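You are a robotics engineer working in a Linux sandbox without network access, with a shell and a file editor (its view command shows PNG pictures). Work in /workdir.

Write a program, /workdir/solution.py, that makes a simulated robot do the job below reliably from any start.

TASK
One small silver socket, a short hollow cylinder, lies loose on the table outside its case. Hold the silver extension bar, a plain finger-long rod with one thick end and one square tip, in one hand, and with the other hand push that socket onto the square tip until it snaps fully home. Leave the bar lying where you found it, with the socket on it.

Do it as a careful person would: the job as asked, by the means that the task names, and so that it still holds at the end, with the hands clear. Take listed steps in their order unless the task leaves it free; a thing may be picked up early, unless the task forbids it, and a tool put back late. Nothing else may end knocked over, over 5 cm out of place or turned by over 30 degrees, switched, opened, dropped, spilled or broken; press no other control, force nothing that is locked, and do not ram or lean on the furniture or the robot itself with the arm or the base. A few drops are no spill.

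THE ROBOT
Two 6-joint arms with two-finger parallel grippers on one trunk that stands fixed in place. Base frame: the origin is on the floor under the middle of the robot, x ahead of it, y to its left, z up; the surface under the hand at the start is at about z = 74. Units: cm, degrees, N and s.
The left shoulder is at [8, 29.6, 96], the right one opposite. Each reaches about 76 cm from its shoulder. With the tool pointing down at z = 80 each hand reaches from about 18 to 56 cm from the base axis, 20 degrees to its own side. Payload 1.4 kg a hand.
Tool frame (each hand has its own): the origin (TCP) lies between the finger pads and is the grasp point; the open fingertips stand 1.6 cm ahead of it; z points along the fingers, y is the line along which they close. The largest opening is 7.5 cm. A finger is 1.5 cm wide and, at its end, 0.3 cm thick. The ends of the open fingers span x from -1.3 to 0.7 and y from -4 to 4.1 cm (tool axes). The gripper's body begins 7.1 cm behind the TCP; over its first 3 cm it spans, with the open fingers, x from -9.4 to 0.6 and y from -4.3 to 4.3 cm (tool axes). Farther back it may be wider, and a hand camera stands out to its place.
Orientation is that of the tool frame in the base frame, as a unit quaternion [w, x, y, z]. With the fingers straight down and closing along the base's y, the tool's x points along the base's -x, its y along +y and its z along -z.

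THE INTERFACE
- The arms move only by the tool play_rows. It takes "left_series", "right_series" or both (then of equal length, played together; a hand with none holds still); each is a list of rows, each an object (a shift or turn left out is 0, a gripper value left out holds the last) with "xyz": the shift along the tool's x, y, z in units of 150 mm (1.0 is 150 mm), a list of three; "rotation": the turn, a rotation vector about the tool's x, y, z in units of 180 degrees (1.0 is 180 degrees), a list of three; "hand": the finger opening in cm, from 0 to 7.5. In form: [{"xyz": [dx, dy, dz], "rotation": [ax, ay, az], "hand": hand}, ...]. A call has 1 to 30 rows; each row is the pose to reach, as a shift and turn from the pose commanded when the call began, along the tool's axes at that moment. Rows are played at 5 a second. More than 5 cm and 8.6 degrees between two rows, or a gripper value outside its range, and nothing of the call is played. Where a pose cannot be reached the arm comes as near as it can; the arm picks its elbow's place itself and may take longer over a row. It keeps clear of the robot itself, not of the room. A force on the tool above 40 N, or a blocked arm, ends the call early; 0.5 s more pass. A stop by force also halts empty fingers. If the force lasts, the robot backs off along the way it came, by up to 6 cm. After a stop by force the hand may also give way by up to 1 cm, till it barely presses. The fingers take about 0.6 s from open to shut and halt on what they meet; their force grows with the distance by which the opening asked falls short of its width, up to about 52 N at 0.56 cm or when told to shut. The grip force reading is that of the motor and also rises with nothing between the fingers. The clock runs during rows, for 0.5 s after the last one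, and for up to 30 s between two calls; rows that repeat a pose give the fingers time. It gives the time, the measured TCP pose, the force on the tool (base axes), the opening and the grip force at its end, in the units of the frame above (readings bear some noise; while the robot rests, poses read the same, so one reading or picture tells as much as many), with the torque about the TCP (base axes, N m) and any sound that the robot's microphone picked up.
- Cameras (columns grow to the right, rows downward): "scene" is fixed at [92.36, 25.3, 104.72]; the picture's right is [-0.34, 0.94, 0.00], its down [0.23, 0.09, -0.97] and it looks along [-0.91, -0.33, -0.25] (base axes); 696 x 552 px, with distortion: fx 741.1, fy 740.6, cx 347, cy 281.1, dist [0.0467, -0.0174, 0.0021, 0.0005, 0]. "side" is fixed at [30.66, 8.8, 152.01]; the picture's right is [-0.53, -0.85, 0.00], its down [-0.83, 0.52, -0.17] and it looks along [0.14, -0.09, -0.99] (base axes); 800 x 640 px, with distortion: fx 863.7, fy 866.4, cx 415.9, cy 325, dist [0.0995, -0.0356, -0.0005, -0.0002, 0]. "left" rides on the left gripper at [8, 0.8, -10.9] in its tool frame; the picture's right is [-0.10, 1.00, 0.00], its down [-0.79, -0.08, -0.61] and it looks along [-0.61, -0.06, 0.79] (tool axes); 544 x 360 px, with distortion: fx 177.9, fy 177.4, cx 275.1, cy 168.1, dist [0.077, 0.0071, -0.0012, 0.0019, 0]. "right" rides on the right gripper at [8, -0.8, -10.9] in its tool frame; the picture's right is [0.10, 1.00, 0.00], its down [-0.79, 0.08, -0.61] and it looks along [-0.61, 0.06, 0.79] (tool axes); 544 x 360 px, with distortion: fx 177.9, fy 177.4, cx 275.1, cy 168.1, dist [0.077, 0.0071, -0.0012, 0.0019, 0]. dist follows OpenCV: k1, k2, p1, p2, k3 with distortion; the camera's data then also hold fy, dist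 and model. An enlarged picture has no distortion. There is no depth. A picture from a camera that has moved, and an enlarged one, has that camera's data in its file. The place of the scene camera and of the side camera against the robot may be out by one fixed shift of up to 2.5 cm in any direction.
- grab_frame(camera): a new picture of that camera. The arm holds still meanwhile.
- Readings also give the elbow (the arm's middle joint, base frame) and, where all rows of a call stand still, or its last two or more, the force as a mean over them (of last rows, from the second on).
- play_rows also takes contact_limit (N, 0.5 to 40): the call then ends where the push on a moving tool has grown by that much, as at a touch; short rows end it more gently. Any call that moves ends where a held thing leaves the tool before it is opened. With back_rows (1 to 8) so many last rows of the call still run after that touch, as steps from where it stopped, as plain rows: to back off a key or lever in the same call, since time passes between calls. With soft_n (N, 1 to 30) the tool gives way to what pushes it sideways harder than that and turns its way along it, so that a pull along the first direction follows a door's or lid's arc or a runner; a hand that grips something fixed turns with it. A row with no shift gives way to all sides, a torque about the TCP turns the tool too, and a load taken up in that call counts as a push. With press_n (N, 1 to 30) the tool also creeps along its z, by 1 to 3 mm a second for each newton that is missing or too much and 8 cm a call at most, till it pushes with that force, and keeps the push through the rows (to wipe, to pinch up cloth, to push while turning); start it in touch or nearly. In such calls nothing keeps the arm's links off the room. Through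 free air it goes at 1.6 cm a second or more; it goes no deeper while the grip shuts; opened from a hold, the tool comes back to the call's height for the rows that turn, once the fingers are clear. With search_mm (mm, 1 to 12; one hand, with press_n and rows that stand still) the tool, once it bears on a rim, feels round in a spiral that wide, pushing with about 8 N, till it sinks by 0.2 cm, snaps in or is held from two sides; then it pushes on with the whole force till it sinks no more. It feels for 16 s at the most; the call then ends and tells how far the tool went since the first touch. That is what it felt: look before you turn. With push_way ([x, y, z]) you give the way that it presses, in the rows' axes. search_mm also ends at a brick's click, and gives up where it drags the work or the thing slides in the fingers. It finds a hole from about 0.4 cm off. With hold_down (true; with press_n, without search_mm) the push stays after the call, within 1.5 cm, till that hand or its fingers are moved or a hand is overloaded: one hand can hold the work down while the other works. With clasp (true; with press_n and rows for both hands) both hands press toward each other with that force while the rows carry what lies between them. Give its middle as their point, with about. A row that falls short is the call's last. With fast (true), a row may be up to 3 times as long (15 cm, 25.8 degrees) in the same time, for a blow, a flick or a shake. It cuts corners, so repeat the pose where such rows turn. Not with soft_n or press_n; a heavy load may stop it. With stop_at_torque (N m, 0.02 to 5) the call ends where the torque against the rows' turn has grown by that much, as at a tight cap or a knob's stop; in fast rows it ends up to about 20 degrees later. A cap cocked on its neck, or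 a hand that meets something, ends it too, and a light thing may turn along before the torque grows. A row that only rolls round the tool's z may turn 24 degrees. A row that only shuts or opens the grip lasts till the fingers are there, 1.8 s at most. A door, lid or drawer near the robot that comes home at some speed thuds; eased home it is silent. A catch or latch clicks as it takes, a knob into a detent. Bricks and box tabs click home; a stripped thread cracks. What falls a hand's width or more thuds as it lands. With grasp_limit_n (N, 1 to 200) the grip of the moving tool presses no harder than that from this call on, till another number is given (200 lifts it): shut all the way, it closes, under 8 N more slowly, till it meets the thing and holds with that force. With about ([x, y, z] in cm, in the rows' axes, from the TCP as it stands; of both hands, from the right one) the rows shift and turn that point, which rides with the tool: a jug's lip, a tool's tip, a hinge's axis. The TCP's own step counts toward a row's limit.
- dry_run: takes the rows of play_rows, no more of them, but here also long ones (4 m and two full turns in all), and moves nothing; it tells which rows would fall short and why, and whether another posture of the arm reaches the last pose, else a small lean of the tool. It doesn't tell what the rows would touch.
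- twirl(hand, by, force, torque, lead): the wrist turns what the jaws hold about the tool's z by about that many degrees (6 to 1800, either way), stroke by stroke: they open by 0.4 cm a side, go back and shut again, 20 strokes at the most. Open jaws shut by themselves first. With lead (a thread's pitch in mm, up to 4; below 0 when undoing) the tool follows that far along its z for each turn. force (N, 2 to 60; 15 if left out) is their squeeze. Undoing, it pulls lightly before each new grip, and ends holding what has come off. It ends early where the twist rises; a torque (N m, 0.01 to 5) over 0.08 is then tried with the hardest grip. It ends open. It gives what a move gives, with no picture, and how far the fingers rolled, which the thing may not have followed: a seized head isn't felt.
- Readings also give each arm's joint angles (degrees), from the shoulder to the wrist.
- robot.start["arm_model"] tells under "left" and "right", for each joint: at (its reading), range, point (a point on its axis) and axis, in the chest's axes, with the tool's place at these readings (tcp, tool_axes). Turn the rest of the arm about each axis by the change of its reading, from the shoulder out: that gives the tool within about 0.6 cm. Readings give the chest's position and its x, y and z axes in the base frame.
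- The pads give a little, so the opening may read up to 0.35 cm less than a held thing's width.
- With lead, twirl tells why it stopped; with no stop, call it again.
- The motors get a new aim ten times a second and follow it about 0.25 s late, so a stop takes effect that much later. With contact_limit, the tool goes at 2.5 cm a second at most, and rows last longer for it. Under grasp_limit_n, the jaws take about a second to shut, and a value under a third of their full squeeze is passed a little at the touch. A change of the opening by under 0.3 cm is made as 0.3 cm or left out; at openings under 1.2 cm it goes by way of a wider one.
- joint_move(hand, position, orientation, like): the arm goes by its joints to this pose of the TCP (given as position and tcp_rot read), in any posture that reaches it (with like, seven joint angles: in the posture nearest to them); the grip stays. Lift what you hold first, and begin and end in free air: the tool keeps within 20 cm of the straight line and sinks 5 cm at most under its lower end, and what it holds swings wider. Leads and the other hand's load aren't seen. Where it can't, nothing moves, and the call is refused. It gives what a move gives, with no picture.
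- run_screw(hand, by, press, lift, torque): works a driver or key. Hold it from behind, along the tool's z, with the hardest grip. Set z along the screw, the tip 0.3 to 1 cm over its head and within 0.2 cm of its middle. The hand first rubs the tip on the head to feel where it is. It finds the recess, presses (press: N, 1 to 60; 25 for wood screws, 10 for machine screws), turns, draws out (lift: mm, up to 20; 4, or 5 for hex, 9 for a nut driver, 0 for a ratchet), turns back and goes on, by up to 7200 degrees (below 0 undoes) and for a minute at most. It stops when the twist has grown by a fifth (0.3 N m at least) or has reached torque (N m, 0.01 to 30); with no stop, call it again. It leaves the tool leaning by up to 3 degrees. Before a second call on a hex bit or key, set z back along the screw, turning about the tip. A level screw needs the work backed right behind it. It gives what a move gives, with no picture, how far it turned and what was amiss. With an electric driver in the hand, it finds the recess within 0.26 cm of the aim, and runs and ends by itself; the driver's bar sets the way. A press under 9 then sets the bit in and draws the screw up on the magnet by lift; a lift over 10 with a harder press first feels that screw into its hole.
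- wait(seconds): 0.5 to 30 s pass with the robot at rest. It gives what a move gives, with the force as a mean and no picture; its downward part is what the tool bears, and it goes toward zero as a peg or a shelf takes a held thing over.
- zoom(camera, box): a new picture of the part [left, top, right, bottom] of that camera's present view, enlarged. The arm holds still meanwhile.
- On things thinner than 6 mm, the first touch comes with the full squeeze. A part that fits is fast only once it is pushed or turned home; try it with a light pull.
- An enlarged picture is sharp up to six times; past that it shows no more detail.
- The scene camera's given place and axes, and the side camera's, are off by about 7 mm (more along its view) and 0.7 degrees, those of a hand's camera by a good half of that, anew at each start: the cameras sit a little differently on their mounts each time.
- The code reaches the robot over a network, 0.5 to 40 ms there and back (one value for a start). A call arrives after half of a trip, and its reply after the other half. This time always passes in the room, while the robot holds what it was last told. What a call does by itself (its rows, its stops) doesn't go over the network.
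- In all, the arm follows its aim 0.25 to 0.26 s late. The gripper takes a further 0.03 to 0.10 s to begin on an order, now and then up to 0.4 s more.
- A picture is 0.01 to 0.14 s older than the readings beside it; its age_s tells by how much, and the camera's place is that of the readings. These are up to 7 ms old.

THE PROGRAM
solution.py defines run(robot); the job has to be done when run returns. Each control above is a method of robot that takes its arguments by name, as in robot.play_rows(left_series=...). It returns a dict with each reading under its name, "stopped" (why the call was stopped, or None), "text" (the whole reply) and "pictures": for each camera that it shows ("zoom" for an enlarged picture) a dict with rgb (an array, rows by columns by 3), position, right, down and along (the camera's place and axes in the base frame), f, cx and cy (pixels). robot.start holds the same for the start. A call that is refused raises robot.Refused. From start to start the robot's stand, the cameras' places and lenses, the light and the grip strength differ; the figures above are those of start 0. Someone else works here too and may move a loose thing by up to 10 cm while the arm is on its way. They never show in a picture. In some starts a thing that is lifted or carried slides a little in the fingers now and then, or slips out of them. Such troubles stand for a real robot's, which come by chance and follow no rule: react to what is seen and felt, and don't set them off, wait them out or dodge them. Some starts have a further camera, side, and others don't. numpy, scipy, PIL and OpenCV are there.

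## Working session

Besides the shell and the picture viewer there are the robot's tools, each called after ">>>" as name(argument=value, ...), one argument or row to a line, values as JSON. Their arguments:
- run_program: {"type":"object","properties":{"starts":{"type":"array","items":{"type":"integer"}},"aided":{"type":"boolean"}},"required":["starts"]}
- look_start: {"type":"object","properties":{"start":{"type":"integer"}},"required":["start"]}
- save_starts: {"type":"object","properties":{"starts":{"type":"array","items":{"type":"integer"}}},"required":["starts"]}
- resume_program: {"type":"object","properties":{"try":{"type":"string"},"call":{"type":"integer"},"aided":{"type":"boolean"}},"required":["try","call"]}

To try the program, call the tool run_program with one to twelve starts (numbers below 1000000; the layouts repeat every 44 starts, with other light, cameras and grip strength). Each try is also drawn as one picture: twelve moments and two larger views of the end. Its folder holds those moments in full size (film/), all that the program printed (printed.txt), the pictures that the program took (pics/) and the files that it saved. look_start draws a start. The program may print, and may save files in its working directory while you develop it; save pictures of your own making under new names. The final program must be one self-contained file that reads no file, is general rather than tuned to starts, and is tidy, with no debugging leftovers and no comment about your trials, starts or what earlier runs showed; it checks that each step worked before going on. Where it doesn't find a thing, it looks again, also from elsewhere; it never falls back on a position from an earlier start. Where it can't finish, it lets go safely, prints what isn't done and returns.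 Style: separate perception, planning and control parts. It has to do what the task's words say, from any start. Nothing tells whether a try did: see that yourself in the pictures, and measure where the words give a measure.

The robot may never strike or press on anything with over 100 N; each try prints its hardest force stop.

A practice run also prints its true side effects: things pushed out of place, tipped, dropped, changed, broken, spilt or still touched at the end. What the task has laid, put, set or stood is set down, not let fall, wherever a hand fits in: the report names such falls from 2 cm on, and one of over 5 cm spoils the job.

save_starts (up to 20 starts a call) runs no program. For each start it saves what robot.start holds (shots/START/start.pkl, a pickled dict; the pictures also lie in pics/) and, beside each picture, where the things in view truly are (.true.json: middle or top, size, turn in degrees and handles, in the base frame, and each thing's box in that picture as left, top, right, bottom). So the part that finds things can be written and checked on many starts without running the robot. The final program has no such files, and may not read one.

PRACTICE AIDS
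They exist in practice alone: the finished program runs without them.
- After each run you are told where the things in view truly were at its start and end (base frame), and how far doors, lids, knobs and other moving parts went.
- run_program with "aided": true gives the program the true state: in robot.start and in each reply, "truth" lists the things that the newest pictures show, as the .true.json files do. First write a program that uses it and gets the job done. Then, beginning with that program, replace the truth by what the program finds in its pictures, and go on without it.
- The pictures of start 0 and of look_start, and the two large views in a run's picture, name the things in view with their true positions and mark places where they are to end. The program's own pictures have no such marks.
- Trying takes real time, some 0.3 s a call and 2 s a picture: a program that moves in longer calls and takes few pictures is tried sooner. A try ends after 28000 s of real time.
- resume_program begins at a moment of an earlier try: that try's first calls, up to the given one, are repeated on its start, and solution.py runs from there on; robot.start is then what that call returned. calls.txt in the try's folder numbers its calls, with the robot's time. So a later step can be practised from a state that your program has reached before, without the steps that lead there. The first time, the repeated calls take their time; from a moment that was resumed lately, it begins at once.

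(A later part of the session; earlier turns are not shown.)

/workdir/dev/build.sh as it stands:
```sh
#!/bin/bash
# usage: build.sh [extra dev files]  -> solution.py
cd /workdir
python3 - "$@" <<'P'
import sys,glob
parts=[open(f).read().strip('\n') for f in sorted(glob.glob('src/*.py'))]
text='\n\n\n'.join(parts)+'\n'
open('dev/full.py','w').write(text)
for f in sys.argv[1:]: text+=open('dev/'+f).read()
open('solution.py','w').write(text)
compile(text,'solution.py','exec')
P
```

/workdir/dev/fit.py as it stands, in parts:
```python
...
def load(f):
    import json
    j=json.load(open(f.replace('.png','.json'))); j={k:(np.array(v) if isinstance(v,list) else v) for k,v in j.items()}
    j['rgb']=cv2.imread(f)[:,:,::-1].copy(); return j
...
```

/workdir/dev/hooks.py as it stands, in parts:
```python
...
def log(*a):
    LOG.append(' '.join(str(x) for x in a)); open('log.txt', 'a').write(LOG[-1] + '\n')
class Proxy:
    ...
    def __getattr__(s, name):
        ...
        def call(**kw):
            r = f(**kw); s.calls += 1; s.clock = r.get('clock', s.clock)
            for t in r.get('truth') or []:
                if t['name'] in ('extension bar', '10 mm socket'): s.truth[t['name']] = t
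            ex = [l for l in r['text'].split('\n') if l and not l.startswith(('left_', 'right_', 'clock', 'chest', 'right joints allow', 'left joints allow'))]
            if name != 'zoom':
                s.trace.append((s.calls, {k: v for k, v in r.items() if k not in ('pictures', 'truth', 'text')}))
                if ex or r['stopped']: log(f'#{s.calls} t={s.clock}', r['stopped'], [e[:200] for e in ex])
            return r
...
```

View /workdir/runs/027_start2/film.png

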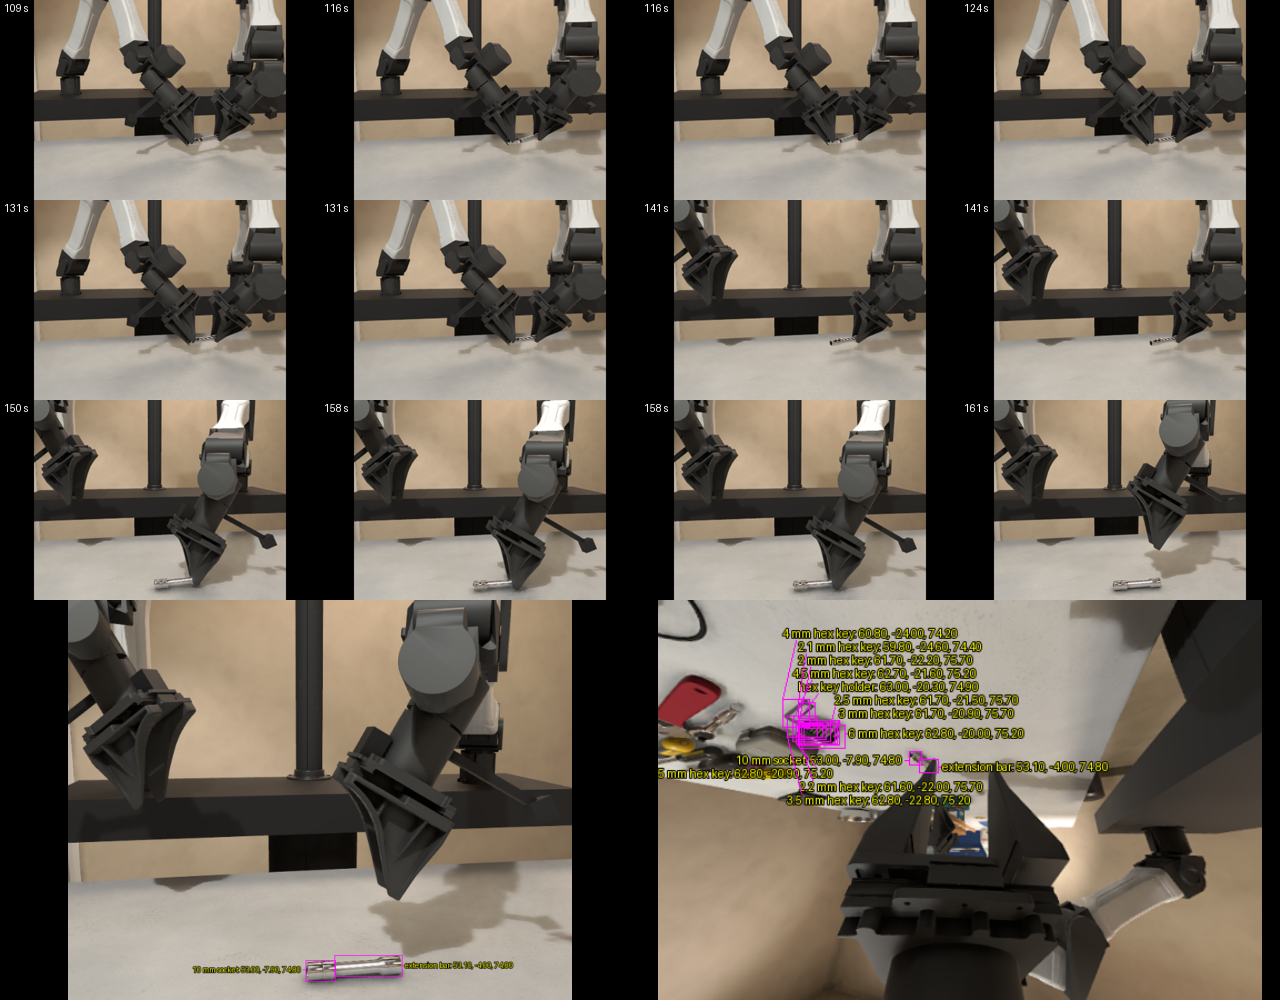

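```bash
cd /workdir; tail -8 runs/027_start2/log.txt | cut -c1-150; ls runs/027_start2
```

```text
#99 t=129.9 None ['heard: snap']
  press #99 F [0.  0.  2.5] trim [ 0.44  0.21 -0.44] -> [-0.03  0.18 -1.16] [ 2.8 -0.6 -0.5]
  press #100 F [ 0.  0. -4.] trim [ 0.44  0.21 -0.44] -> [-0.02  0.17 -0.34] [ 1.  -0.4 -0.5]
  press #101 F [0. 0. 0.] trim [ 0.44  0.21 -0.44] -> [-0.06  0.17 -0.7 ] [ 1.7 -0.6 -0.5]
let_go_of_socket #101 t=133.1 []
  fit #105 bar with its socket 0.59 roll 0 d [-0.01  0.02  0.  ] [-0.3 -0.4 -0.7]
lay_down #105 t=141.3 ['bar with its socket']
  fit #120 bar with its socket 0.53 roll 165 d [-0.04  0.19  0.15] [-2.   0.7  1.1]
calls.txt
film
film.png
log.txt
o105.jpg
o120.jpg
pics
printed.txt
solution.py
state_101_let_go_of_socket.pkl
state_105_lay_down.pkl
state_94_engage.pkl
state_98_press_home.pkl
```

```bash
cd /workdir; python3 - <<'E'
s=open('dev/hooks.py').read()
s=s.replace("""            ex = [l for""","""            if name == 'zoom' and r.get('truth'):
                tt = [(t['name'][:3], t.get('middle'), t.get('turn')) for t in r['truth'] if t['name'] in ('extension bar', '10 mm socket')]
                if tt: log(f'  truth #{s.calls} t={s.clock}', tt)
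            ex = [l for""")
open('dev/hooks.py','w').write(s)
E
python3 -c "
import json,glob
f=sorted(glob.glob('/workdir/shots/0/pics/*.true.json'))[0]; d=json.load(open(f)); d=d if isinstance(d,list) else d.get('things',d); print([t for t in d if 'socket' in t['name']])"; dev/build.sh hooks.py
```

```text
[{'name': '10 mm socket', 'centre': [44.7, -5.0, 74.8], 'size': [1.6, 1.6, 2.5], 'yaw': -90.0, 'tilt': 90, 'foot_top_z': [74.0, 75.6], 'box': [104, 124, 127, 143]}]
```

```bash
cd /workdir; sed -i "s/t.get('middle'), t.get('turn'))/t.get('centre'), t.get('yaw'), t.get('tilt'))/" dev/hooks.py; dev/build.sh hooks.py
```

```text
(no output)
```

>>> run_program(
  starts=[11,12,13,14,15,16,17,18,19,20,21,22],
  aided=true,
)

```text
start 11: the program ran to its end; ended at 41 s after 34 calls; force stops 0; side effects: none; picture: runs/028_start11/film.png
truly, at the start (base frame, cm): extension bar middle [53.0, 1.3, 74.7], turned 0.0 degrees; 10 mm socket middle [49.7, -5.0, 74.8], turned -90.0 degrees; multimeter dial middle [63.6, 31.0, 77.9], turned to -60.0 degrees (shut -60.0, open 60.0); 2.1 mm hex key middle [59.8, -19.6, 74.4], turned -170.0 degrees
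truly, at the end (base frame, cm): extension bar middle [51.8, 1.7, 74.7], turned -1.0 degrees; 10 mm socket middle [49.7, -5.0, 74.8], turned -90.0 degrees; 6 mm hex key middle [62.8, -15.0, 75.2], turned -74.0 degrees; 3 mm hex key middle [61.7, -15.9, 75.7], turned -74.0 degrees; 5 mm hex key middle [62.8, -15.9, 75.2], turned -74.0 degrees; 2.5 mm hex key middle [61.7, -16.5, 75.7], turned -74.0 degrees; hex key holder middle [63.0, -15.3, 74.9], turned -74.0 degrees; 2.2 mm hex key middle [61.7, -16.9, 75.7], turned -74.0 degrees; 4.5 mm hex key middle [62.7, -16.6, 75.2], turned -74.0 degrees; 2 mm hex key middle [61.7, -17.2, 75.7], turned -74.0 degrees; 1.5 mm hex key middle [61.8, -17.6, 75.7], turned -74.0 degrees; 1.3 mm hex key middle [61.8, -17.9, 75.7], turned -74.0 degrees; 3.5 mm hex key middle [62.8, -17.8, 75.2], turned -74.0 degrees; 2.1 mm hex key middle [59.8, -19.6, 74.4], turned -170.0 degrees; wall switch toggle middle [52.3, -36.4, 75.6], turned to -26.0 degrees (shut -26.0, open 26.0); 4 mm hex key middle [60.8, -19.0, 74.2], turned 8.0 degrees
truly, parts that move: multimeter dial turns from -60 (shut) to 60 (open) degrees: -60 at the start, -60 to -60 on the way, -60 at the end; wall switch toggle turns from -26 (shut) to 26 (open) degrees: -26 at the start, -26 to -26 on the way, -26 at the end
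Not done: a move was stopped: stopped in row 6 (left hand): the held thing left the tool; the commanded pose is now the measured one

start 12: the program ran to its end; ended at 152 s after 106 calls; force stops 0; side effects: none; picture: runs/028_start12/film.png
truly, at the start (base frame, cm): extension bar middle [48.0, 1.2, 74.7], turned 0.0 degrees; 10 mm socket middle [44.7, -5.0, 74.8], turned -90.0 degrees; 2.1 mm hex key middle [54.8, -19.6, 74.4], turned -170.0 degrees; 2.2 mm hex key middle [56.6, -17.0, 75.7], turned -74.0 degrees; 2 mm hex key middle [56.7, -17.2, 75.7], turned -74.0 degrees; 2.5 mm hex key middle [56.7, -16.5, 75.7], turned -74.0 degrees; 3 mm hex key middle [56.7, -15.9, 75.7], turned -74.0 degrees; 1.5 mm hex key middle [56.8, -17.6, 75.7], turned -74.0 degrees; 1.3 mm hex key middle [56.8, -17.9, 75.7], turned -74.0 degrees; 4 mm hex key middle [55.8, -19.0, 74.2], turned 8.0 degrees; hex key holder middle [58.0, -15.3, 74.9], turned -74.0 degrees; 4.5 mm hex key middle [57.7, -16.6, 75.2], turned -74.0 degrees; 3.5 mm hex key middle [57.8, -17.8, 75.2], turned -74.0 degrees; 5 mm hex key middle [57.8, -15.9, 75.2], turned -74.0 degrees; 6 mm hex key middle [57.8, -15.0, 75.2], turned -74.0 degrees; wall switch toggle middle [47.3, -36.4, 75.6], turned to -26.0 degrees (shut -26.0, open 26.0)
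truly, at the end (base frame, cm): extension bar middle [48.4, 1.4, 74.8], turned 0.0 degrees; 10 mm socket middle [48.4, -2.5, 74.8], turned 1.0 degrees; wall switch toggle middle [47.3, -36.4, 75.6], turned to -26.0 degrees (shut -26.0, open 26.0); 6 mm hex key middle [57.8, -15.0, 75.2], turned -74.0 degrees; 3 mm hex key middle [56.7, -15.9, 75.7], turned -74.0 degrees; 2.5 mm hex key middle [56.7, -16.5, 75.7], turned -74.0 degrees; wall switch middle [48.7, -37.1, 75.6], turned -98.0 degrees; 5 mm hex key middle [57.8, -15.9, 75.2], turned -74.0 degrees; red test probe middle [49.1, -38.8, 77.3], turned 155.0 degrees; hex key holder middle [58.0, -15.3, 74.9], turned -74.0 degrees; 2.2 mm hex key middle [56.6, -17.0, 75.7], turned -74.0 degrees; 4.5 mm hex key middle [57.7, -16.6, 75.2], turned -74.0 degrees; 2 mm hex key middle [56.7, -17.2, 75.7], turned -74.0 degrees; 1.5 mm hex key middle [56.8, -17.6, 75.7], turned -74.0 degrees; 1.3 mm hex key middle [56.8, -17.9, 75.7], turned -74.0 degrees; 3.5 mm hex key middle [57.8, -17.8, 75.2], turned -74.0 degrees
truly, parts that move: wall switch toggle turns from -26 (shut) to 26 (open) degrees: -26 at the start, -26 to -26 on the way, -26 at the end; multimeter dial turns from -60 (shut) to 60 (open) degrees: -60 at the start, -60 to -60 on the way, -60 at the end; socket case lid turns from 0 (shut) to 165 (open) degrees: -0 at the start, -0 to -0 on the way, -0 at the end

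start 13: the program ran to its end; ended at 42 s after 35 calls; force stops 0; side effects: none; picture: runs/028_start13/film.png
truly, at the start (base frame, cm): extension bar middle [53.0, 6.3, 74.7], turned 0.0 degrees; 10 mm socket middle [49.7, 0.0, 74.8], turned -90.0 degrees; 2.1 mm hex key middle [59.8, -14.6, 74.4], turned -170.0 degrees; 2.2 mm hex key middle [61.7, -11.9, 75.7], turned -74.0 degrees; 2 mm hex key middle [61.7, -12.2, 75.7], turned -74.0 degrees; 2.5 mm hex key middle [61.7, -11.5, 75.7], turned -74.0 degrees; 3 mm hex key middle [61.7, -10.9, 75.7], turned -74.0 degrees; 1.5 mm hex key middle [61.8, -12.6, 75.7], turned -74.0 degrees; 4 mm hex key middle [60.8, -14.0, 74.2], turned 8.0 degrees; hex key holder middle [63.0, -10.3, 74.9], turned -74.0 degrees; 4.5 mm hex key middle [62.7, -11.6, 75.2], turned -74.0 degrees; 3.5 mm hex key middle [62.8, -12.8, 75.2], turned -74.0 degrees; 5 mm hex key middle [62.8, -10.9, 75.2], turned -74.0 degrees; 6 mm hex key middle [62.8, -10.0, 75.2], turned -74.0 degrees; red test lead middle [57.0, -33.6, 76.5]; black test lead middle [56.4, -33.3, 74.7]
truly, at the end (base frame, cm): extension bar middle [50.2, 8.9, 74.7], turned 5.0 degrees; 10 mm socket middle [49.7, 0.0, 74.8], turned -90.0 degrees; wall switch toggle middle [52.3, -31.4, 75.6], turned to -26.0 degrees (shut -26.0, open 26.0); red test probe middle [54.1, -33.7, 77.3], turned 155.0 degrees; wall switch middle [53.7, -32.1, 75.6], turned -98.0 degrees; multimeter dial middle [63.6, 36.0, 77.9], turned to -60.0 degrees (shut -60.0, open 60.0); red test lead middle [57.0, -33.6, 76.5]; black test lead middle [56.4, -33.3, 74.7]; multimeter middle [65.0, 36.0, 75.7], turned -90.0 degrees; 6 mm hex key middle [62.8, -10.0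, 75.2], turned -74.0 degrees; 3 mm hex key middle [61.7, -10.9, 75.7], turned -74.0 degrees; red lead plug middle [55.6, -37.2, 74.4], turned 146.0 degrees; 2.5 mm hex key middle [61.7, -11.5, 75.7], turned -74.0 degrees; 5 mm hex key middle [62.8, -10.9, 75.2], turned -74.0 degrees; hex key holder middle [63.0, -10.3, 74.9], turned -74.0 degrees; 2.2 mm hex key middle [61.7, -11.9, 75.7], turned -74.0 degrees
truly, parts that move: multimeter dial turns from -60 (shut) to 60 (open) degrees: -60 at the start, -60 to -60 on the way, -60 at the end; wall switch toggle turns from -26 (shut) to 26 (open) degrees: -26 at the start, -26 to -26 on the way, -26 at the end
Not done: a move was stopped: stopped in row 5 (left hand): the held thing left the tool; the commanded pose is now the measured one

start 14: the program ran to its end; ended at 161 s after 118 calls; force stops 0; side effects: none; picture: runs/028_start14/film.png
truly, at the start (base frame, cm): extension bar middle [53.0, -3.8, 74.7], turned 0.0 degrees; 10 mm socket middle [49.7, -10.0, 74.8], turned -90.0 degrees; 2.1 mm hex key middle [59.8, -24.6, 74.4], turned -170.0 degrees; 3 mm hex key middle [61.7, -20.9, 75.7], turned -74.0 degrees; 2.5 mm hex key middle [61.7, -21.5, 75.7], turned -74.0 degrees; 2.2 mm hex key middle [61.6, -22.0, 75.7], turned -74.0 degrees; 2 mm hex key middle [61.7, -22.2, 75.7], turned -74.0 degrees; 1.5 mm hex key middle [61.8, -22.6, 75.7], turned -74.0 degrees; 1.3 mm hex key middle [61.8, -22.9, 75.7], turned -74.0 degrees; 4 mm hex key middle [60.8, -24.0, 74.2], turned 8.0 degrees; hex key holder middle [63.0, -20.3, 74.9], turned -74.0 degrees; 4.5 mm hex key middle [62.7, -21.6, 75.2], turned -74.0 degrees; 5 mm hex key middle [62.8, -20.9, 75.2], turned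 -74.0 degrees; 6 mm hex key middle [62.8, -20.0, 75.2], turned -74.0 degrees; 3.5 mm hex key middle [62.8, -22.8, 75.2], turned -74.0 degrees; wall switch middle [53.7, -42.1, 75.6], turned -98.0 degrees
truly, at the end (base frame, cm): extension bar middle [52.5, -3.6, 74.8], turned -1.0 degrees; 10 mm socket middle [52.5, -7.6, 74.8], turned 90.0 degrees; 6 mm hex key middle [62.8, -20.0, 75.2], turned -74.0 degrees; 3 mm hex key middle [61.7, -20.9, 75.7], turned -74.0 degrees; 2.5 mm hex key middle [61.7, -21.5, 75.7], turned -74.0 degrees; 5 mm hex key middle [62.8, -20.9, 75.2], turned -74.0 degrees; hex key holder middle [63.0, -20.3, 74.9], turned -74.0 degrees; 2.2 mm hex key middle [61.6, -22.0, 75.7], turned -74.0 degrees; 4.5 mm hex key middle [62.7, -21.6, 75.2], turned -74.0 degrees; 2 mm hex key middle [61.7, -22.2, 75.7], turned -74.0 degrees; 1.5 mm hex key middle [61.8, -22.6, 75.7], turned -74.0 degrees; 1.3 mm hex key middle [61.8, -22.9, 75.7], turned -74.0 degrees; 3.5 mm hex key middle [62.8, -22.8, 75.2], turned -74.0 degrees; 2.1 mm hex key middle [59.8, -24.6, 74.4], turned -170.0 degrees; 4 mm hex key middle [60.8, -24.0, 74.2], turned 8.0 degrees; wall switch middle [53.7, -42.1, 75.6], turned -98.0 degrees
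truly, parts that move: socket case lid turns from 0 (shut) to 165 (open) degrees: -0 at the start, -0 to -0 on the way, -0 at the end; multimeter dial turns from -60 (shut) to 60 (open) degrees: -60 at the start, -60 to -60 on the way, -60 at the end

start 15: the program ran to its end; ended at 137 s after 102 calls; force stops 0; side effects: none; picture: runs/028_start15/film.png
truly, at the start (base frame, cm): extension bar middle [53.0, 1.2, 74.7], turned 0.0 degrees; 10 mm socket middle [49.7, -5.0, 74.8], turned -90.0 degrees; 2.1 mm hex key middle [59.8, -19.6, 74.4], turned -170.0 degrees; 3 mm hex key middle [61.7, -15.9, 75.7], turned -74.0 degrees; 2.5 mm hex key middle [61.7, -16.5, 75.7], turned -74.0 degrees; 2.2 mm hex key middle [61.6, -17.0, 75.7], turned -74.0 degrees; 2 mm hex key middle [61.7, -17.2, 75.7], turned -74.0 degrees; 1.5 mm hex key middle [61.8, -17.6, 75.7], turned -74.0 degrees; 4 mm hex key middle [60.8, -19.0, 74.2], turned 8.0 degrees; hex key holder middle [63.0, -15.3, 74.9], turned -74.0 degrees; 6 mm hex key middle [62.8, -15.0, 75.2], turned -74.0 degrees; 4.5 mm hex key middle [62.7, -16.6, 75.2], turned -74.0 degrees; 5 mm hex key middle [62.8, -15.9, 75.2], turned -74.0 degrees; 3.5 mm hex key middle [62.8, -17.8, 75.2], turned -74.0 degrees; wall switch middle [53.7, -37.1, 75.6], turned -98.0 degrees; red test probe middle [54.1, -38.8, 77.3], turned 155.0 degrees
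truly, at the end (base frame, cm): extension bar middle [53.2, 1.3, 74.8], turned 0.0 degrees; 10 mm socket middle [53.2, -2.6, 74.8], turned 0.0 degrees; 6 mm hex key middle [62.8, -15.0, 75.2], turned -74.0 degrees; 3 mm hex key middle [61.7, -15.9, 75.7], turned -74.0 degrees; 2.5 mm hex key middle [61.7, -16.5, 75.7], turned -74.0 degrees; 5 mm hex key middle [62.8, -15.9, 75.2], turned -74.0 degrees; hex key holder middle [63.0, -15.3, 74.9], turned -74.0 degrees; 2.2 mm hex key middle [61.6, -17.0, 75.7], turned -74.0 degrees; 4.5 mm hex key middle [62.7, -16.6, 75.2], turned -74.0 degrees; 2 mm hex key middle [61.7, -17.2, 75.7], turned -74.0 degrees; 1.5 mm hex key middle [61.8, -17.6, 75.7], turned -74.0 degrees; wall switch toggle middle [52.3, -36.4, 75.6], turned to -26.0 degrees (shut -26.0, open 26.0); 3.5 mm hex key middle [62.8, -17.8, 75.2], turned -74.0 degrees; 2.1 mm hex key middle [59.8, -19.6, 74.4], turned -170.0 degrees; wall switch middle [53.7, -37.1, 75.6], turned -98.0 degrees; red test probe middle [54.1, -38.8, 77.3], turned 155.0 degrees
truly, parts that move: multimeter dial turns from -60 (shut) to 60 (open) degrees: -60 at the start, -60 to -60 on the way, -60 at the end; socket case lid turns from 0 (shut) to 165 (open) degrees: -0 at the start, -0 to -0 on the way, -0 at the end; wall switch toggle turns from -26 (shut) to 26 (open) degrees: -26 at the start, -26 to -26 on the way, -26 at the end

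start 16: the program ran to its end; ended at 138 s after 104 calls; force stops 0; side effects: none; picture: runs/028_start16/film.png
truly, at the start (base frame, cm): extension bar middle [48.0, 1.2, 74.7], turned 0.0 degrees; 10 mm socket middle [44.7, -5.0, 74.8], turned -90.0 degrees; 2.1 mm hex key middle [54.8, -19.6, 74.4], turned -170.0 degrees; 2.2 mm hex key middle [56.6, -17.0, 75.7], turned -74.0 degrees; 2 mm hex key middle [56.7, -17.2, 75.7], turned -74.0 degrees; 1.5 mm hex key middle [56.8, -17.6, 75.7], turned -74.0 degrees; 1.3 mm hex key middle [56.8, -17.9, 75.7], turned -74.0 degrees; 2.5 mm hex key middle [56.7, -16.5, 75.7], turned -74.0 degrees; 3 mm hex key middle [56.7, -15.9, 75.7], turned -74.0 degrees; 4 mm hex key middle [55.8, -19.0, 74.2], turned 8.0 degrees; hex key holder middle [58.0, -15.3, 74.9], turned -74.0 degrees; wall switch toggle middle [47.3, -36.4, 75.6], turned to -26.0 degrees (shut -26.0, open 26.0); 4.5 mm hex key middle [57.7, -16.6, 75.2], turned -74.0 degrees; 3.5 mm hex key middle [57.8, -17.8, 75.2], turned -74.0 degrees; 5 mm hex key middle [57.8, -15.9, 75.2], turned -74.0 degrees; 6 mm hex key middle [57.8, -15.0, 75.2], turned -74.0 degrees
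truly, at the end (base frame, cm): extension bar middle [48.4, 1.3, 74.8], turned 0.0 degrees; 10 mm socket middle [48.4, -2.6, 74.8], turned 1.0 degrees; wall switch toggle middle [47.3, -36.4, 75.6], turned to -26.0 degrees (shut -26.0, open 26.0); 6 mm hex key middle [57.8, -15.0, 75.2], turned -74.0 degrees; 3 mm hex key middle [56.7, -15.9, 75.7], turned -74.0 degrees; wall switch middle [48.7, -37.1, 75.6], turned -98.0 degrees; red test probe middle [49.1, -38.8, 77.3], turned 155.0 degrees; 2.5 mm hex key middle [56.7, -16.5, 75.7], turned -74.0 degrees; 5 mm hex key middle [57.8, -15.9, 75.2], turned -74.0 degrees; hex key holder middle [58.0, -15.3, 74.9], turned -74.0 degrees; 2.2 mm hex key middle [56.6, -17.0, 75.7], turned -74.0 degrees; 4.5 mm hex key middle [57.7, -16.6, 75.2], turned -74.0 degrees; 2 mm hex key middle [56.7, -17.2, 75.7], turned -74.0 degrees; 1.5 mm hex key middle [56.8, -17.6, 75.7], turned -74.0 degrees; 1.3 mm hex key middle [56.8, -17.9, 75.7], turned -74.0 degrees; red test lead middle [52.0, -38.7, 76.5]
truly, parts that move: wall switch toggle turns from -26 (shut) to 26 (open) degrees: -26 at the start, -26 to -26 on the way, -26 at the end; multimeter dial turns from -60 (shut) to 60 (open) degrees: -60 at the start, -60 to -60 on the way, -60 at the end; socket case lid turns from 0 (shut) to 165 (open) degrees: -0 at the start, -0 to -0 on the way, -0 at the end

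start 17: the program ran to its end; ended at 101 s after 93 calls; force stops 0; side effects: extension bar was pushed out of place; extension bar is still touched; socket is still touched; picture: runs/028_start17/film.png
truly, at the start (base frame, cm): extension bar middle [53.0, 6.2, 74.7], turned 0.0 degrees; 10 mm socket middle [49.7, 0.0, 74.8], turned -90.0 degrees; wall switch toggle middle [52.3, -31.4, 75.6], turned to -26.0 degrees (shut -26.0, open 26.0); 2.1 mm hex key middle [59.8, -14.6, 74.4], turned -170.0 degrees; 2.2 mm hex key middle [61.6, -12.0, 75.7], turned -74.0 degrees; 3 mm hex key middle [61.7, -10.9, 75.7], turned -74.0 degrees; 2 mm hex key middle [61.7, -12.2, 75.7], turned -74.0 degrees; 2.5 mm hex key middle [61.7, -11.5, 75.7], turned -74.0 degrees; 1.5 mm hex key middle [61.8, -12.6, 75.7], turned -74.0 degrees; 1.3 mm hex key middle [61.8, -12.9, 75.7], turned -74.0 degrees; wall switch middle [53.7, -32.1, 75.6], turned -98.0 degrees; 4 mm hex key middle [60.8, -14.0, 74.2], turned 8.0 degrees; red test probe middle [54.1, -33.8, 77.3], turned 155.0 degrees; hex key holder middle [63.0, -10.3, 74.9], turned -74.0 degrees; 4.5 mm hex key middle [62.7, -11.6, 75.2], turned -74.0 degrees
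truly, at the end (base frame, cm): extension bar middle [34.7, 13.7, 78.6], turned 29.0 degrees; 10 mm socket middle [37.8, 7.7, 78.2], turned 24.0 degrees; 3 mm hex key middle [61.7, -10.9, 75.7], turned -74.0 degrees; 2.5 mm hex key middle [61.7, -11.5, 75.7], turned -74.0 degrees; 6 mm hex key middle [62.8, -10.0, 75.2], turned -74.0 degrees; 2.2 mm hex key middle [61.6, -12.0, 75.7], turned -74.0 degrees; 2.1 mm hex key middle [59.8, -14.6, 74.4], turned -170.0 degrees; 2 mm hex key middle [61.7, -12.2, 75.7], turned -74.0 degrees; hex key holder middle [63.0, -10.3, 74.9], turned -74.0 degrees; 5 mm hex key middle [62.8, -10.9, 75.2], turned -74.0 degrees; 1.5 mm hex key middle [61.8, -12.6, 75.7], turned -74.0 degrees; 4.5 mm hex key middle [62.7, -11.6, 75.2], turned -74.0 degrees; 1.3 mm hex key middle [61.8, -12.9, 75.7], turned -74.0 degrees; 3.5 mm hex key middle [62.8, -12.8, 75.2], turned -74.0 degrees; 4 mm hex key middle [60.8, -14.0, 74.2], turned 8.0 degrees; multimeter dial middle [63.6, 36.0, 77.9], turned to -60.0 degrees (shut -60.0, open 60.0)
truly, parts that move: wall switch toggle turns from -26 (shut) to 26 (open) degrees: -26 at the start, -26 to -26 on the way, -26 at the end; multimeter dial turns from -60 (shut) to 60 (open) degrees: -60 at the start, -60 to -60 on the way, -60 at the end; socket case lid turns from 0 (shut) to 165 (open) degrees: -0 at the start, -0 to -0 on the way, -0 at the end
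Not done: the parts were lost from sight

start 18: the program ran to its end; ended at 22 s after 13 calls; force stops 0; side effects: none; picture: runs/028_start18/film.png
truly, at the start (base frame, cm): extension bar middle [53.0, -3.8, 74.7], turned 0.0 degrees; 10 mm socket middle [49.7, -10.0, 74.8], turned -90.0 degrees; 2.1 mm hex key middle [59.8, -24.6, 74.4], turned -170.0 degrees; 3 mm hex key middle [61.7, -20.9, 75.7], turned -74.0 degrees; 2.2 mm hex key middle [61.6, -22.0, 75.7], turned -74.0 degrees; 2.5 mm hex key middle [61.7, -21.5, 75.7], turned -74.0 degrees; 2 mm hex key middle [61.7, -22.2, 75.7], turned -74.0 degrees; 1.5 mm hex key middle [61.8, -22.6, 75.7], turned -74.0 degrees; 1.3 mm hex key middle [61.8, -22.9, 75.7], turned -74.0 degrees; 4 mm hex key middle [60.8, -24.0, 74.2], turned 8.0 degrees; hex key holder middle [63.0, -20.3, 74.9], turned -74.0 degrees; multimeter dial middle [63.6, 26.0, 77.9], turned to -60.0 degrees (shut -60.0, open 60.0); 4.5 mm hex key middle [62.7, -21.6, 75.2], turned -74.0 degrees; 5 mm hex key middle [62.8, -20.9, 75.2], turned -74.0 degrees; 6 mm hex key middle [62.8, -20.0, 75.2], turned -74.0 degrees; 3.5 mm hex key middle [62.8, -22.8, 75.2], turned -74.0 degrees
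truly, at the end (base frame, cm): extension bar middle [53.0, -3.8, 74.7], turned 0.0 degrees; 10 mm socket middle [49.7, -10.0, 74.8], turned -90.0 degrees; 6 mm hex key middle [62.8, -20.0, 75.2], turned -74.0 degrees; 3 mm hex key middle [61.7, -20.9, 75.7], turned -74.0 degrees; 5 mm hex key middle [62.8, -20.9, 75.2], turned -74.0 degrees; 2.5 mm hex key middle [61.7, -21.5, 75.7], turned -74.0 degrees; hex key holder middle [63.0, -20.3, 74.9], turned -74.0 degrees; 2.2 mm hex key middle [61.6, -22.0, 75.7], turned -74.0 degrees; 4.5 mm hex key middle [62.7, -21.6, 75.2], turned -74.0 degrees; 2 mm hex key middle [61.7, -22.2, 75.7], turned -74.0 degrees; 1.5 mm hex key middle [61.8, -22.6, 75.7], turned -74.0 degrees; 1.3 mm hex key middle [61.8, -22.9, 75.7], turned -74.0 degrees; 3.5 mm hex key middle [62.8, -22.8, 75.2], turned -74.0 degrees; 2.1 mm hex key middle [59.8, -24.6, 74.4], turned -170.0 degrees; wall switch toggle middle [52.3, -41.4, 75.6], turned to -26.0 degrees (shut -26.0, open 26.0); multimeter dial middle [63.6, 26.0, 77.9], turned to -60.0 degrees (shut -60.0, open 60.0)
truly, parts that move: multimeter dial turns from -60 (shut) to 60 (open) degrees: -60 at the start, -60 to -60 on the way, -60 at the end; wall switch toggle turns from -26 (shut) to 26 (open) degrees: -26 at the start, -26 to -26 on the way, -26 at the end
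Not done: the bar is no longer where it was

start 19: the program ran to its end; ended at 158 s after 113 calls; force stops 0; side effects: none; picture: runs/028_start19/film.png
truly, at the start (base frame, cm): extension bar middle [53.0, 1.2, 74.7], turned 0.0 degrees; 10 mm socket middle [49.7, -5.0, 74.8], turned -90.0 degrees; 2.1 mm hex key middle [59.8, -19.6, 74.4], turned -170.0 degrees; 3 mm hex key middle [61.7, -15.9, 75.7], turned -74.0 degrees; 2.2 mm hex key middle [61.6, -17.0, 75.7], turned -74.0 degrees; 2.5 mm hex key middle [61.7, -16.5, 75.7], turned -74.0 degrees; 2 mm hex key middle [61.7, -17.2, 75.7], turned -74.0 degrees; 1.5 mm hex key middle [61.8, -17.6, 75.7], turned -74.0 degrees; 1.3 mm hex key middle [61.8, -17.9, 75.7], turned -74.0 degrees; 4 mm hex key middle [60.8, -19.0, 74.2], turned 8.0 degrees; hex key holder middle [63.0, -15.3, 74.9], turned -74.0 degrees; 4.5 mm hex key middle [62.7, -16.6, 75.2], turned -74.0 degrees; 5 mm hex key middle [62.8, -15.9, 75.2], turned -74.0 degrees; 6 mm hex key middle [62.8, -15.0, 75.2], turned -74.0 degrees; 3.5 mm hex key middle [62.8, -17.8, 75.2], turned -74.0 degrees; wall switch toggle middle [52.3, -36.4, 75.6], turned to -26.0 degrees (shut -26.0, open 26.0)
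truly, at the end (base frame, cm): extension bar middle [53.5, 1.1, 74.8], turned 1.0 degrees; 10 mm socket middle [53.6, -2.8, 74.8], turned 2.0 degrees; 6 mm hex key middle [62.8, -15.0, 75.2], turned -74.0 degrees; 3 mm hex key middle [61.7, -15.9, 75.7], turned -74.0 degrees; 2.5 mm hex key middle [61.7, -16.5, 75.7], turned -74.0 degrees; 5 mm hex key middle [62.8, -15.9, 75.2], turned -74.0 degrees; hex key holder middle [63.0, -15.3, 74.9], turned -74.0 degrees; 2.2 mm hex key middle [61.6, -17.0, 75.7], turned -74.0 degrees; 4.5 mm hex key middle [62.7, -16.6, 75.2], turned -74.0 degrees; 2 mm hex key middle [61.7, -17.2, 75.7], turned -74.0 degrees; 1.5 mm hex key middle [61.8, -17.6, 75.7], turned -74.0 degrees; 1.3 mm hex key middle [61.8, -17.9, 75.7], turned -74.0 degrees; 3.5 mm hex key middle [62.8, -17.8, 75.2], turned -74.0 degrees; wall switch toggle middle [52.3, -36.4, 75.6], turned to -26.0 degrees (shut -26.0, open 26.0); 2.1 mm hex key middle [59.8, -19.6, 74.4], turned -170.0 degrees; 4 mm hex key middle [60.8, -19.0, 74.2], turned 8.0 degrees
truly, parts that move: wall switch toggle turns from -26 (shut) to 26 (open) degrees: -26 at the start, -26 to -26 on the way, -26 at the end; multimeter dial turns from -60 (shut) to 60 (open) degrees: -60 at the start, -60 to -60 on the way, -60 at the end; socket case lid turns from 0 (shut) to 165 (open) degrees: -0 at the start, -0 to -0 on the way, -0 at the end

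start 20: the program ran to its end; ended at 147 s after 115 calls; force stops 0; side effects: none; picture: runs/028_start20/film.png
truly, at the start (base frame, cm): extension bar middle [48.0, 1.2, 74.7], turned 0.0 degrees; 10 mm socket middle [44.7, -5.0, 74.8], turned -90.0 degrees; 2.1 mm hex key middle [54.8, -19.6, 74.4], turned -170.0 degrees; 2.2 mm hex key middle [56.6, -17.0, 75.7], turned -74.0 degrees; 3 mm hex key middle [56.7, -15.9, 75.7], turned -74.0 degrees; 2.5 mm hex key middle [56.7, -16.5, 75.7], turned -74.0 degrees; 2 mm hex key middle [56.7, -17.2, 75.7], turned -74.0 degrees; 1.5 mm hex key middle [56.8, -17.6, 75.7], turned -74.0 degrees; 1.3 mm hex key middle [56.8, -17.9, 75.7], turned -74.0 degrees; 4 mm hex key middle [55.8, -19.0, 74.2], turned 8.0 degrees; hex key holder middle [58.0, -15.3, 74.9], turned -74.0 degrees; 4.5 mm hex key middle [57.7, -16.6, 75.2], turned -74.0 degrees; 5 mm hex key middle [57.8, -15.9, 75.2], turned -74.0 degrees; 3.5 mm hex key middle [57.8, -17.8, 75.2], turned -74.0 degrees; 6 mm hex key middle [57.8, -15.0, 75.2], turned -74.0 degrees; wall switch toggle middle [47.3, -36.4, 75.6], turned to -26.0 degrees (shut -26.0, open 26.0)
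truly, at the end (base frame, cm): extension bar middle [48.2, 1.3, 74.8], turned 0.0 degrees; 10 mm socket middle [48.2, -2.6, 74.8], turned 0.0 degrees; wall switch toggle middle [47.3, -36.4, 75.6], turned to -26.0 degrees (shut -26.0, open 26.0); 6 mm hex key middle [57.8, -15.0, 75.2], turned -74.0 degrees; wall switch middle [48.7, -37.1, 75.6], turned -98.0 degrees; 3 mm hex key middle [56.7, -15.9, 75.7], turned -74.0 degrees; red test probe middle [49.1, -38.8, 77.3], turned 155.0 degrees; 2.5 mm hex key middle [56.7, -16.5, 75.7], turned -74.0 degrees; 5 mm hex key middle [57.8, -15.9, 75.2], turned -74.0 degrees; hex key holder middle [58.0, -15.3, 74.9], turned -74.0 degrees; 2.2 mm hex key middle [56.6, -17.0, 75.7], turned -74.0 degrees; 4.5 mm hex key middle [57.7, -16.6, 75.2], turned -74.0 degrees; 2 mm hex key middle [56.7, -17.2, 75.7], turned -74.0 degrees; 1.5 mm hex key middle [56.8, -17.6, 75.7], turned -74.0 degrees; 1.3 mm hex key middle [56.8, -17.9, 75.7], turned -74.0 degrees; red test lead middle [52.0, -38.7, 76.5]
truly, parts that move: wall switch toggle turns from -26 (shut) to 26 (open) degrees: -26 at the start, -26 to -26 on the way, -26 at the end; multimeter dial turns from -60 (shut) to 60 (open) degrees: -60 at the start, -60 to -60 on the way, -60 at the end; socket case lid turns from 0 (shut) to 165 (open) degrees: -0 at the start, -0 to -0 on the way, -0 at the end

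start 21: the program ran to its end; ended at 152 s after 117 calls; force stops 0; side effects: none; picture: runs/028_start21/film.png
truly, at the start (base frame, cm): extension bar middle [53.0, 6.2, 74.7], turned 0.0 degrees; 10 mm socket middle [49.7, 0.0, 74.8], turned -90.0 degrees; 2.1 mm hex key middle [59.8, -14.6, 74.4], turned -170.0 degrees; 3 mm hex key middle [61.7, -10.9, 75.7], turned -74.0 degrees; 2.2 mm hex key middle [61.6, -12.0, 75.7], turned -74.0 degrees; 2.5 mm hex key middle [61.7, -11.5, 75.7], turned -74.0 degrees; 4 mm hex key middle [60.8, -14.0, 74.2], turned 8.0 degrees; hex key holder middle [63.0, -10.3, 74.9], turned -74.0 degrees; 4.5 mm hex key middle [62.7, -11.6, 75.2], turned -74.0 degrees; 5 mm hex key middle [62.8, -10.9, 75.2], turned -74.0 degrees; 6 mm hex key middle [62.8, -10.0, 75.2], turned -74.0 degrees; 3.5 mm hex key middle [62.8, -12.8, 75.2], turned -74.0 degrees; wall switch middle [53.7, -32.1, 75.6], turned -98.0 degrees; red test probe middle [54.1, -33.8, 77.3], turned 155.0 degrees; red test lead middle [57.0, -33.7, 76.5]; black test lead middle [56.4, -33.3, 74.7]
truly, at the end (base frame, cm): extension bar middle [53.5, 6.1, 74.8], turned 0.0 degrees; 10 mm socket middle [53.5, 2.2, 74.8], turned 0.0 degrees; 6 mm hex key middle [62.8, -10.0, 75.2], turned -74.0 degrees; 3 mm hex key middle [61.7, -10.9, 75.7], turned -74.0 degrees; 2.5 mm hex key middle [61.7, -11.5, 75.7], turned -74.0 degrees; 5 mm hex key middle [62.8, -10.9, 75.2], turned -74.0 degrees; wall switch toggle middle [52.3, -31.4, 75.6], turned to -26.0 degrees (shut -26.0, open 26.0); hex key holder middle [63.0, -10.3, 74.9], turned -74.0 degrees; 2.2 mm hex key middle [61.6, -12.0, 75.7], turned -74.0 degrees; 4.5 mm hex key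 middle [62.7, -11.6, 75.2], turned -74.0 degrees; red test probe middle [54.1, -33.8, 77.3], turned 155.0 degrees; wall switch middle [53.7, -32.1, 75.6], turned -98.0 degrees; 3.5 mm hex key middle [62.8, -12.8, 75.2], turned -74.0 degrees; 2.1 mm hex key middle [59.8, -14.6, 74.4], turned -170.0 degrees; 4 mm hex key middle [60.8, -14.0, 74.2], turned 8.0 degrees; red test lead middle [57.0, -33.7, 76.5]
truly, parts that move: multimeter dial turns from -60 (shut) to 60 (open) degrees: -60 at the start, -60 to -60 on the way, -60 at the end; socket case lid turns from 0 (shut) to 165 (open) degrees: -0 at the start, -0 to -0 on the way, -0 at the end; wall switch toggle turns from -26 (shut) to 26 (open) degrees: -26 at the start, -26 to -26 on the way, -26 at the end

start 22: the program ran to its end; ended at 156 s after 116 calls; force stops 0; side effects: none; picture: runs/028_start22/film.png
truly, at the start (base frame, cm): extension bar middle [53.0, -3.8, 74.7], turned 0.0 degrees; 10 mm socket middle [49.7, -10.0, 74.8], turned -90.0 degrees; multimeter dial middle [63.6, 26.0, 77.9], turned to -60.0 degrees (shut -60.0, open 60.0); 2.1 mm hex key middle [59.8, -24.6, 74.4], turned -170.0 degrees; multimeter middle [65.0, 26.0, 75.7], turned -90.0 degrees; 2.2 mm hex key middle [61.6, -22.0, 75.7], turned -74.0 degrees; 3 mm hex key middle [61.7, -20.9, 75.7], turned -74.0 degrees; 2.5 mm hex key middle [61.7, -21.5, 75.7], turned -74.0 degrees; 2 mm hex key middle [61.7, -22.2, 75.7], turned -74.0 degrees; 1.5 mm hex key middle [61.8, -22.6, 75.7], turned -74.0 degrees; 1.3 mm hex key middle [61.8, -22.9, 75.7], turned -74.0 degrees; 4 mm hex key middle [60.8, -24.0, 74.2], turned 8.0 degrees; wall switch middle [53.7, -42.1, 75.6], turned -98.0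 degrees; hex key holder middle [63.0, -20.3, 74.9], turned -74.0 degrees; red test probe middle [54.1, -43.8, 77.3], turned 155.0 degrees; 4.5 mm hex key middle [62.7, -21.6, 75.2], turned -74.0 degrees
truly, at the end (base frame, cm): extension bar middle [53.3, -3.6, 74.8], turned 1.0 degrees; 10 mm socket middle [53.4, -7.5, 74.8], turned 4.0 degrees; 6 mm hex key middle [62.8, -20.0, 75.2], turned -74.0 degrees; 3 mm hex key middle [61.7, -20.9, 75.7], turned -74.0 degrees; 2.5 mm hex key middle [61.7, -21.5, 75.7], turned -74.0 degrees; 5 mm hex key middle [62.8, -20.9, 75.2], turned -74.0 degrees; hex key holder middle [63.0, -20.3, 74.9], turned -74.0 degrees; 2.2 mm hex key middle [61.6, -22.0, 75.7], turned -74.0 degrees; 4.5 mm hex key middle [62.7, -21.6, 75.2], turned -74.0 degrees; 2 mm hex key middle [61.7, -22.2, 75.7], turned -74.0 degrees; 1.5 mm hex key middle [61.8, -22.6, 75.7], turned -74.0 degrees; 1.3 mm hex key middle [61.8, -22.9, 75.7], turned -74.0 degrees; 3.5 mm hex key middle [62.8, -22.8, 75.2], turned -74.0 degrees; 2.1 mm hex key middle [59.8, -24.6, 74.4], turned -170.0 degrees; 4 mm hex key middle [60.8, -24.0, 74.2], turned 8.0 degrees; wall switch toggle middle [52.3, -41.4, 75.6], turned to -26.0 degrees (shut -26.0, open 26.0)
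truly, parts that move: multimeter dial turns from -60 (shut) to 60 (open) degrees: -60 at the start, -60 to -60 on the way, -60 at the end; socket case lid turns from 0 (shut) to 165 (open) degrees: -0 at the start, -0 to -0 on the way, -0 at the end; wall switch toggle turns from -26 (shut) to 26 (open) degrees: -26 at the start, -26 to -26 on the way, -26 at the end
```

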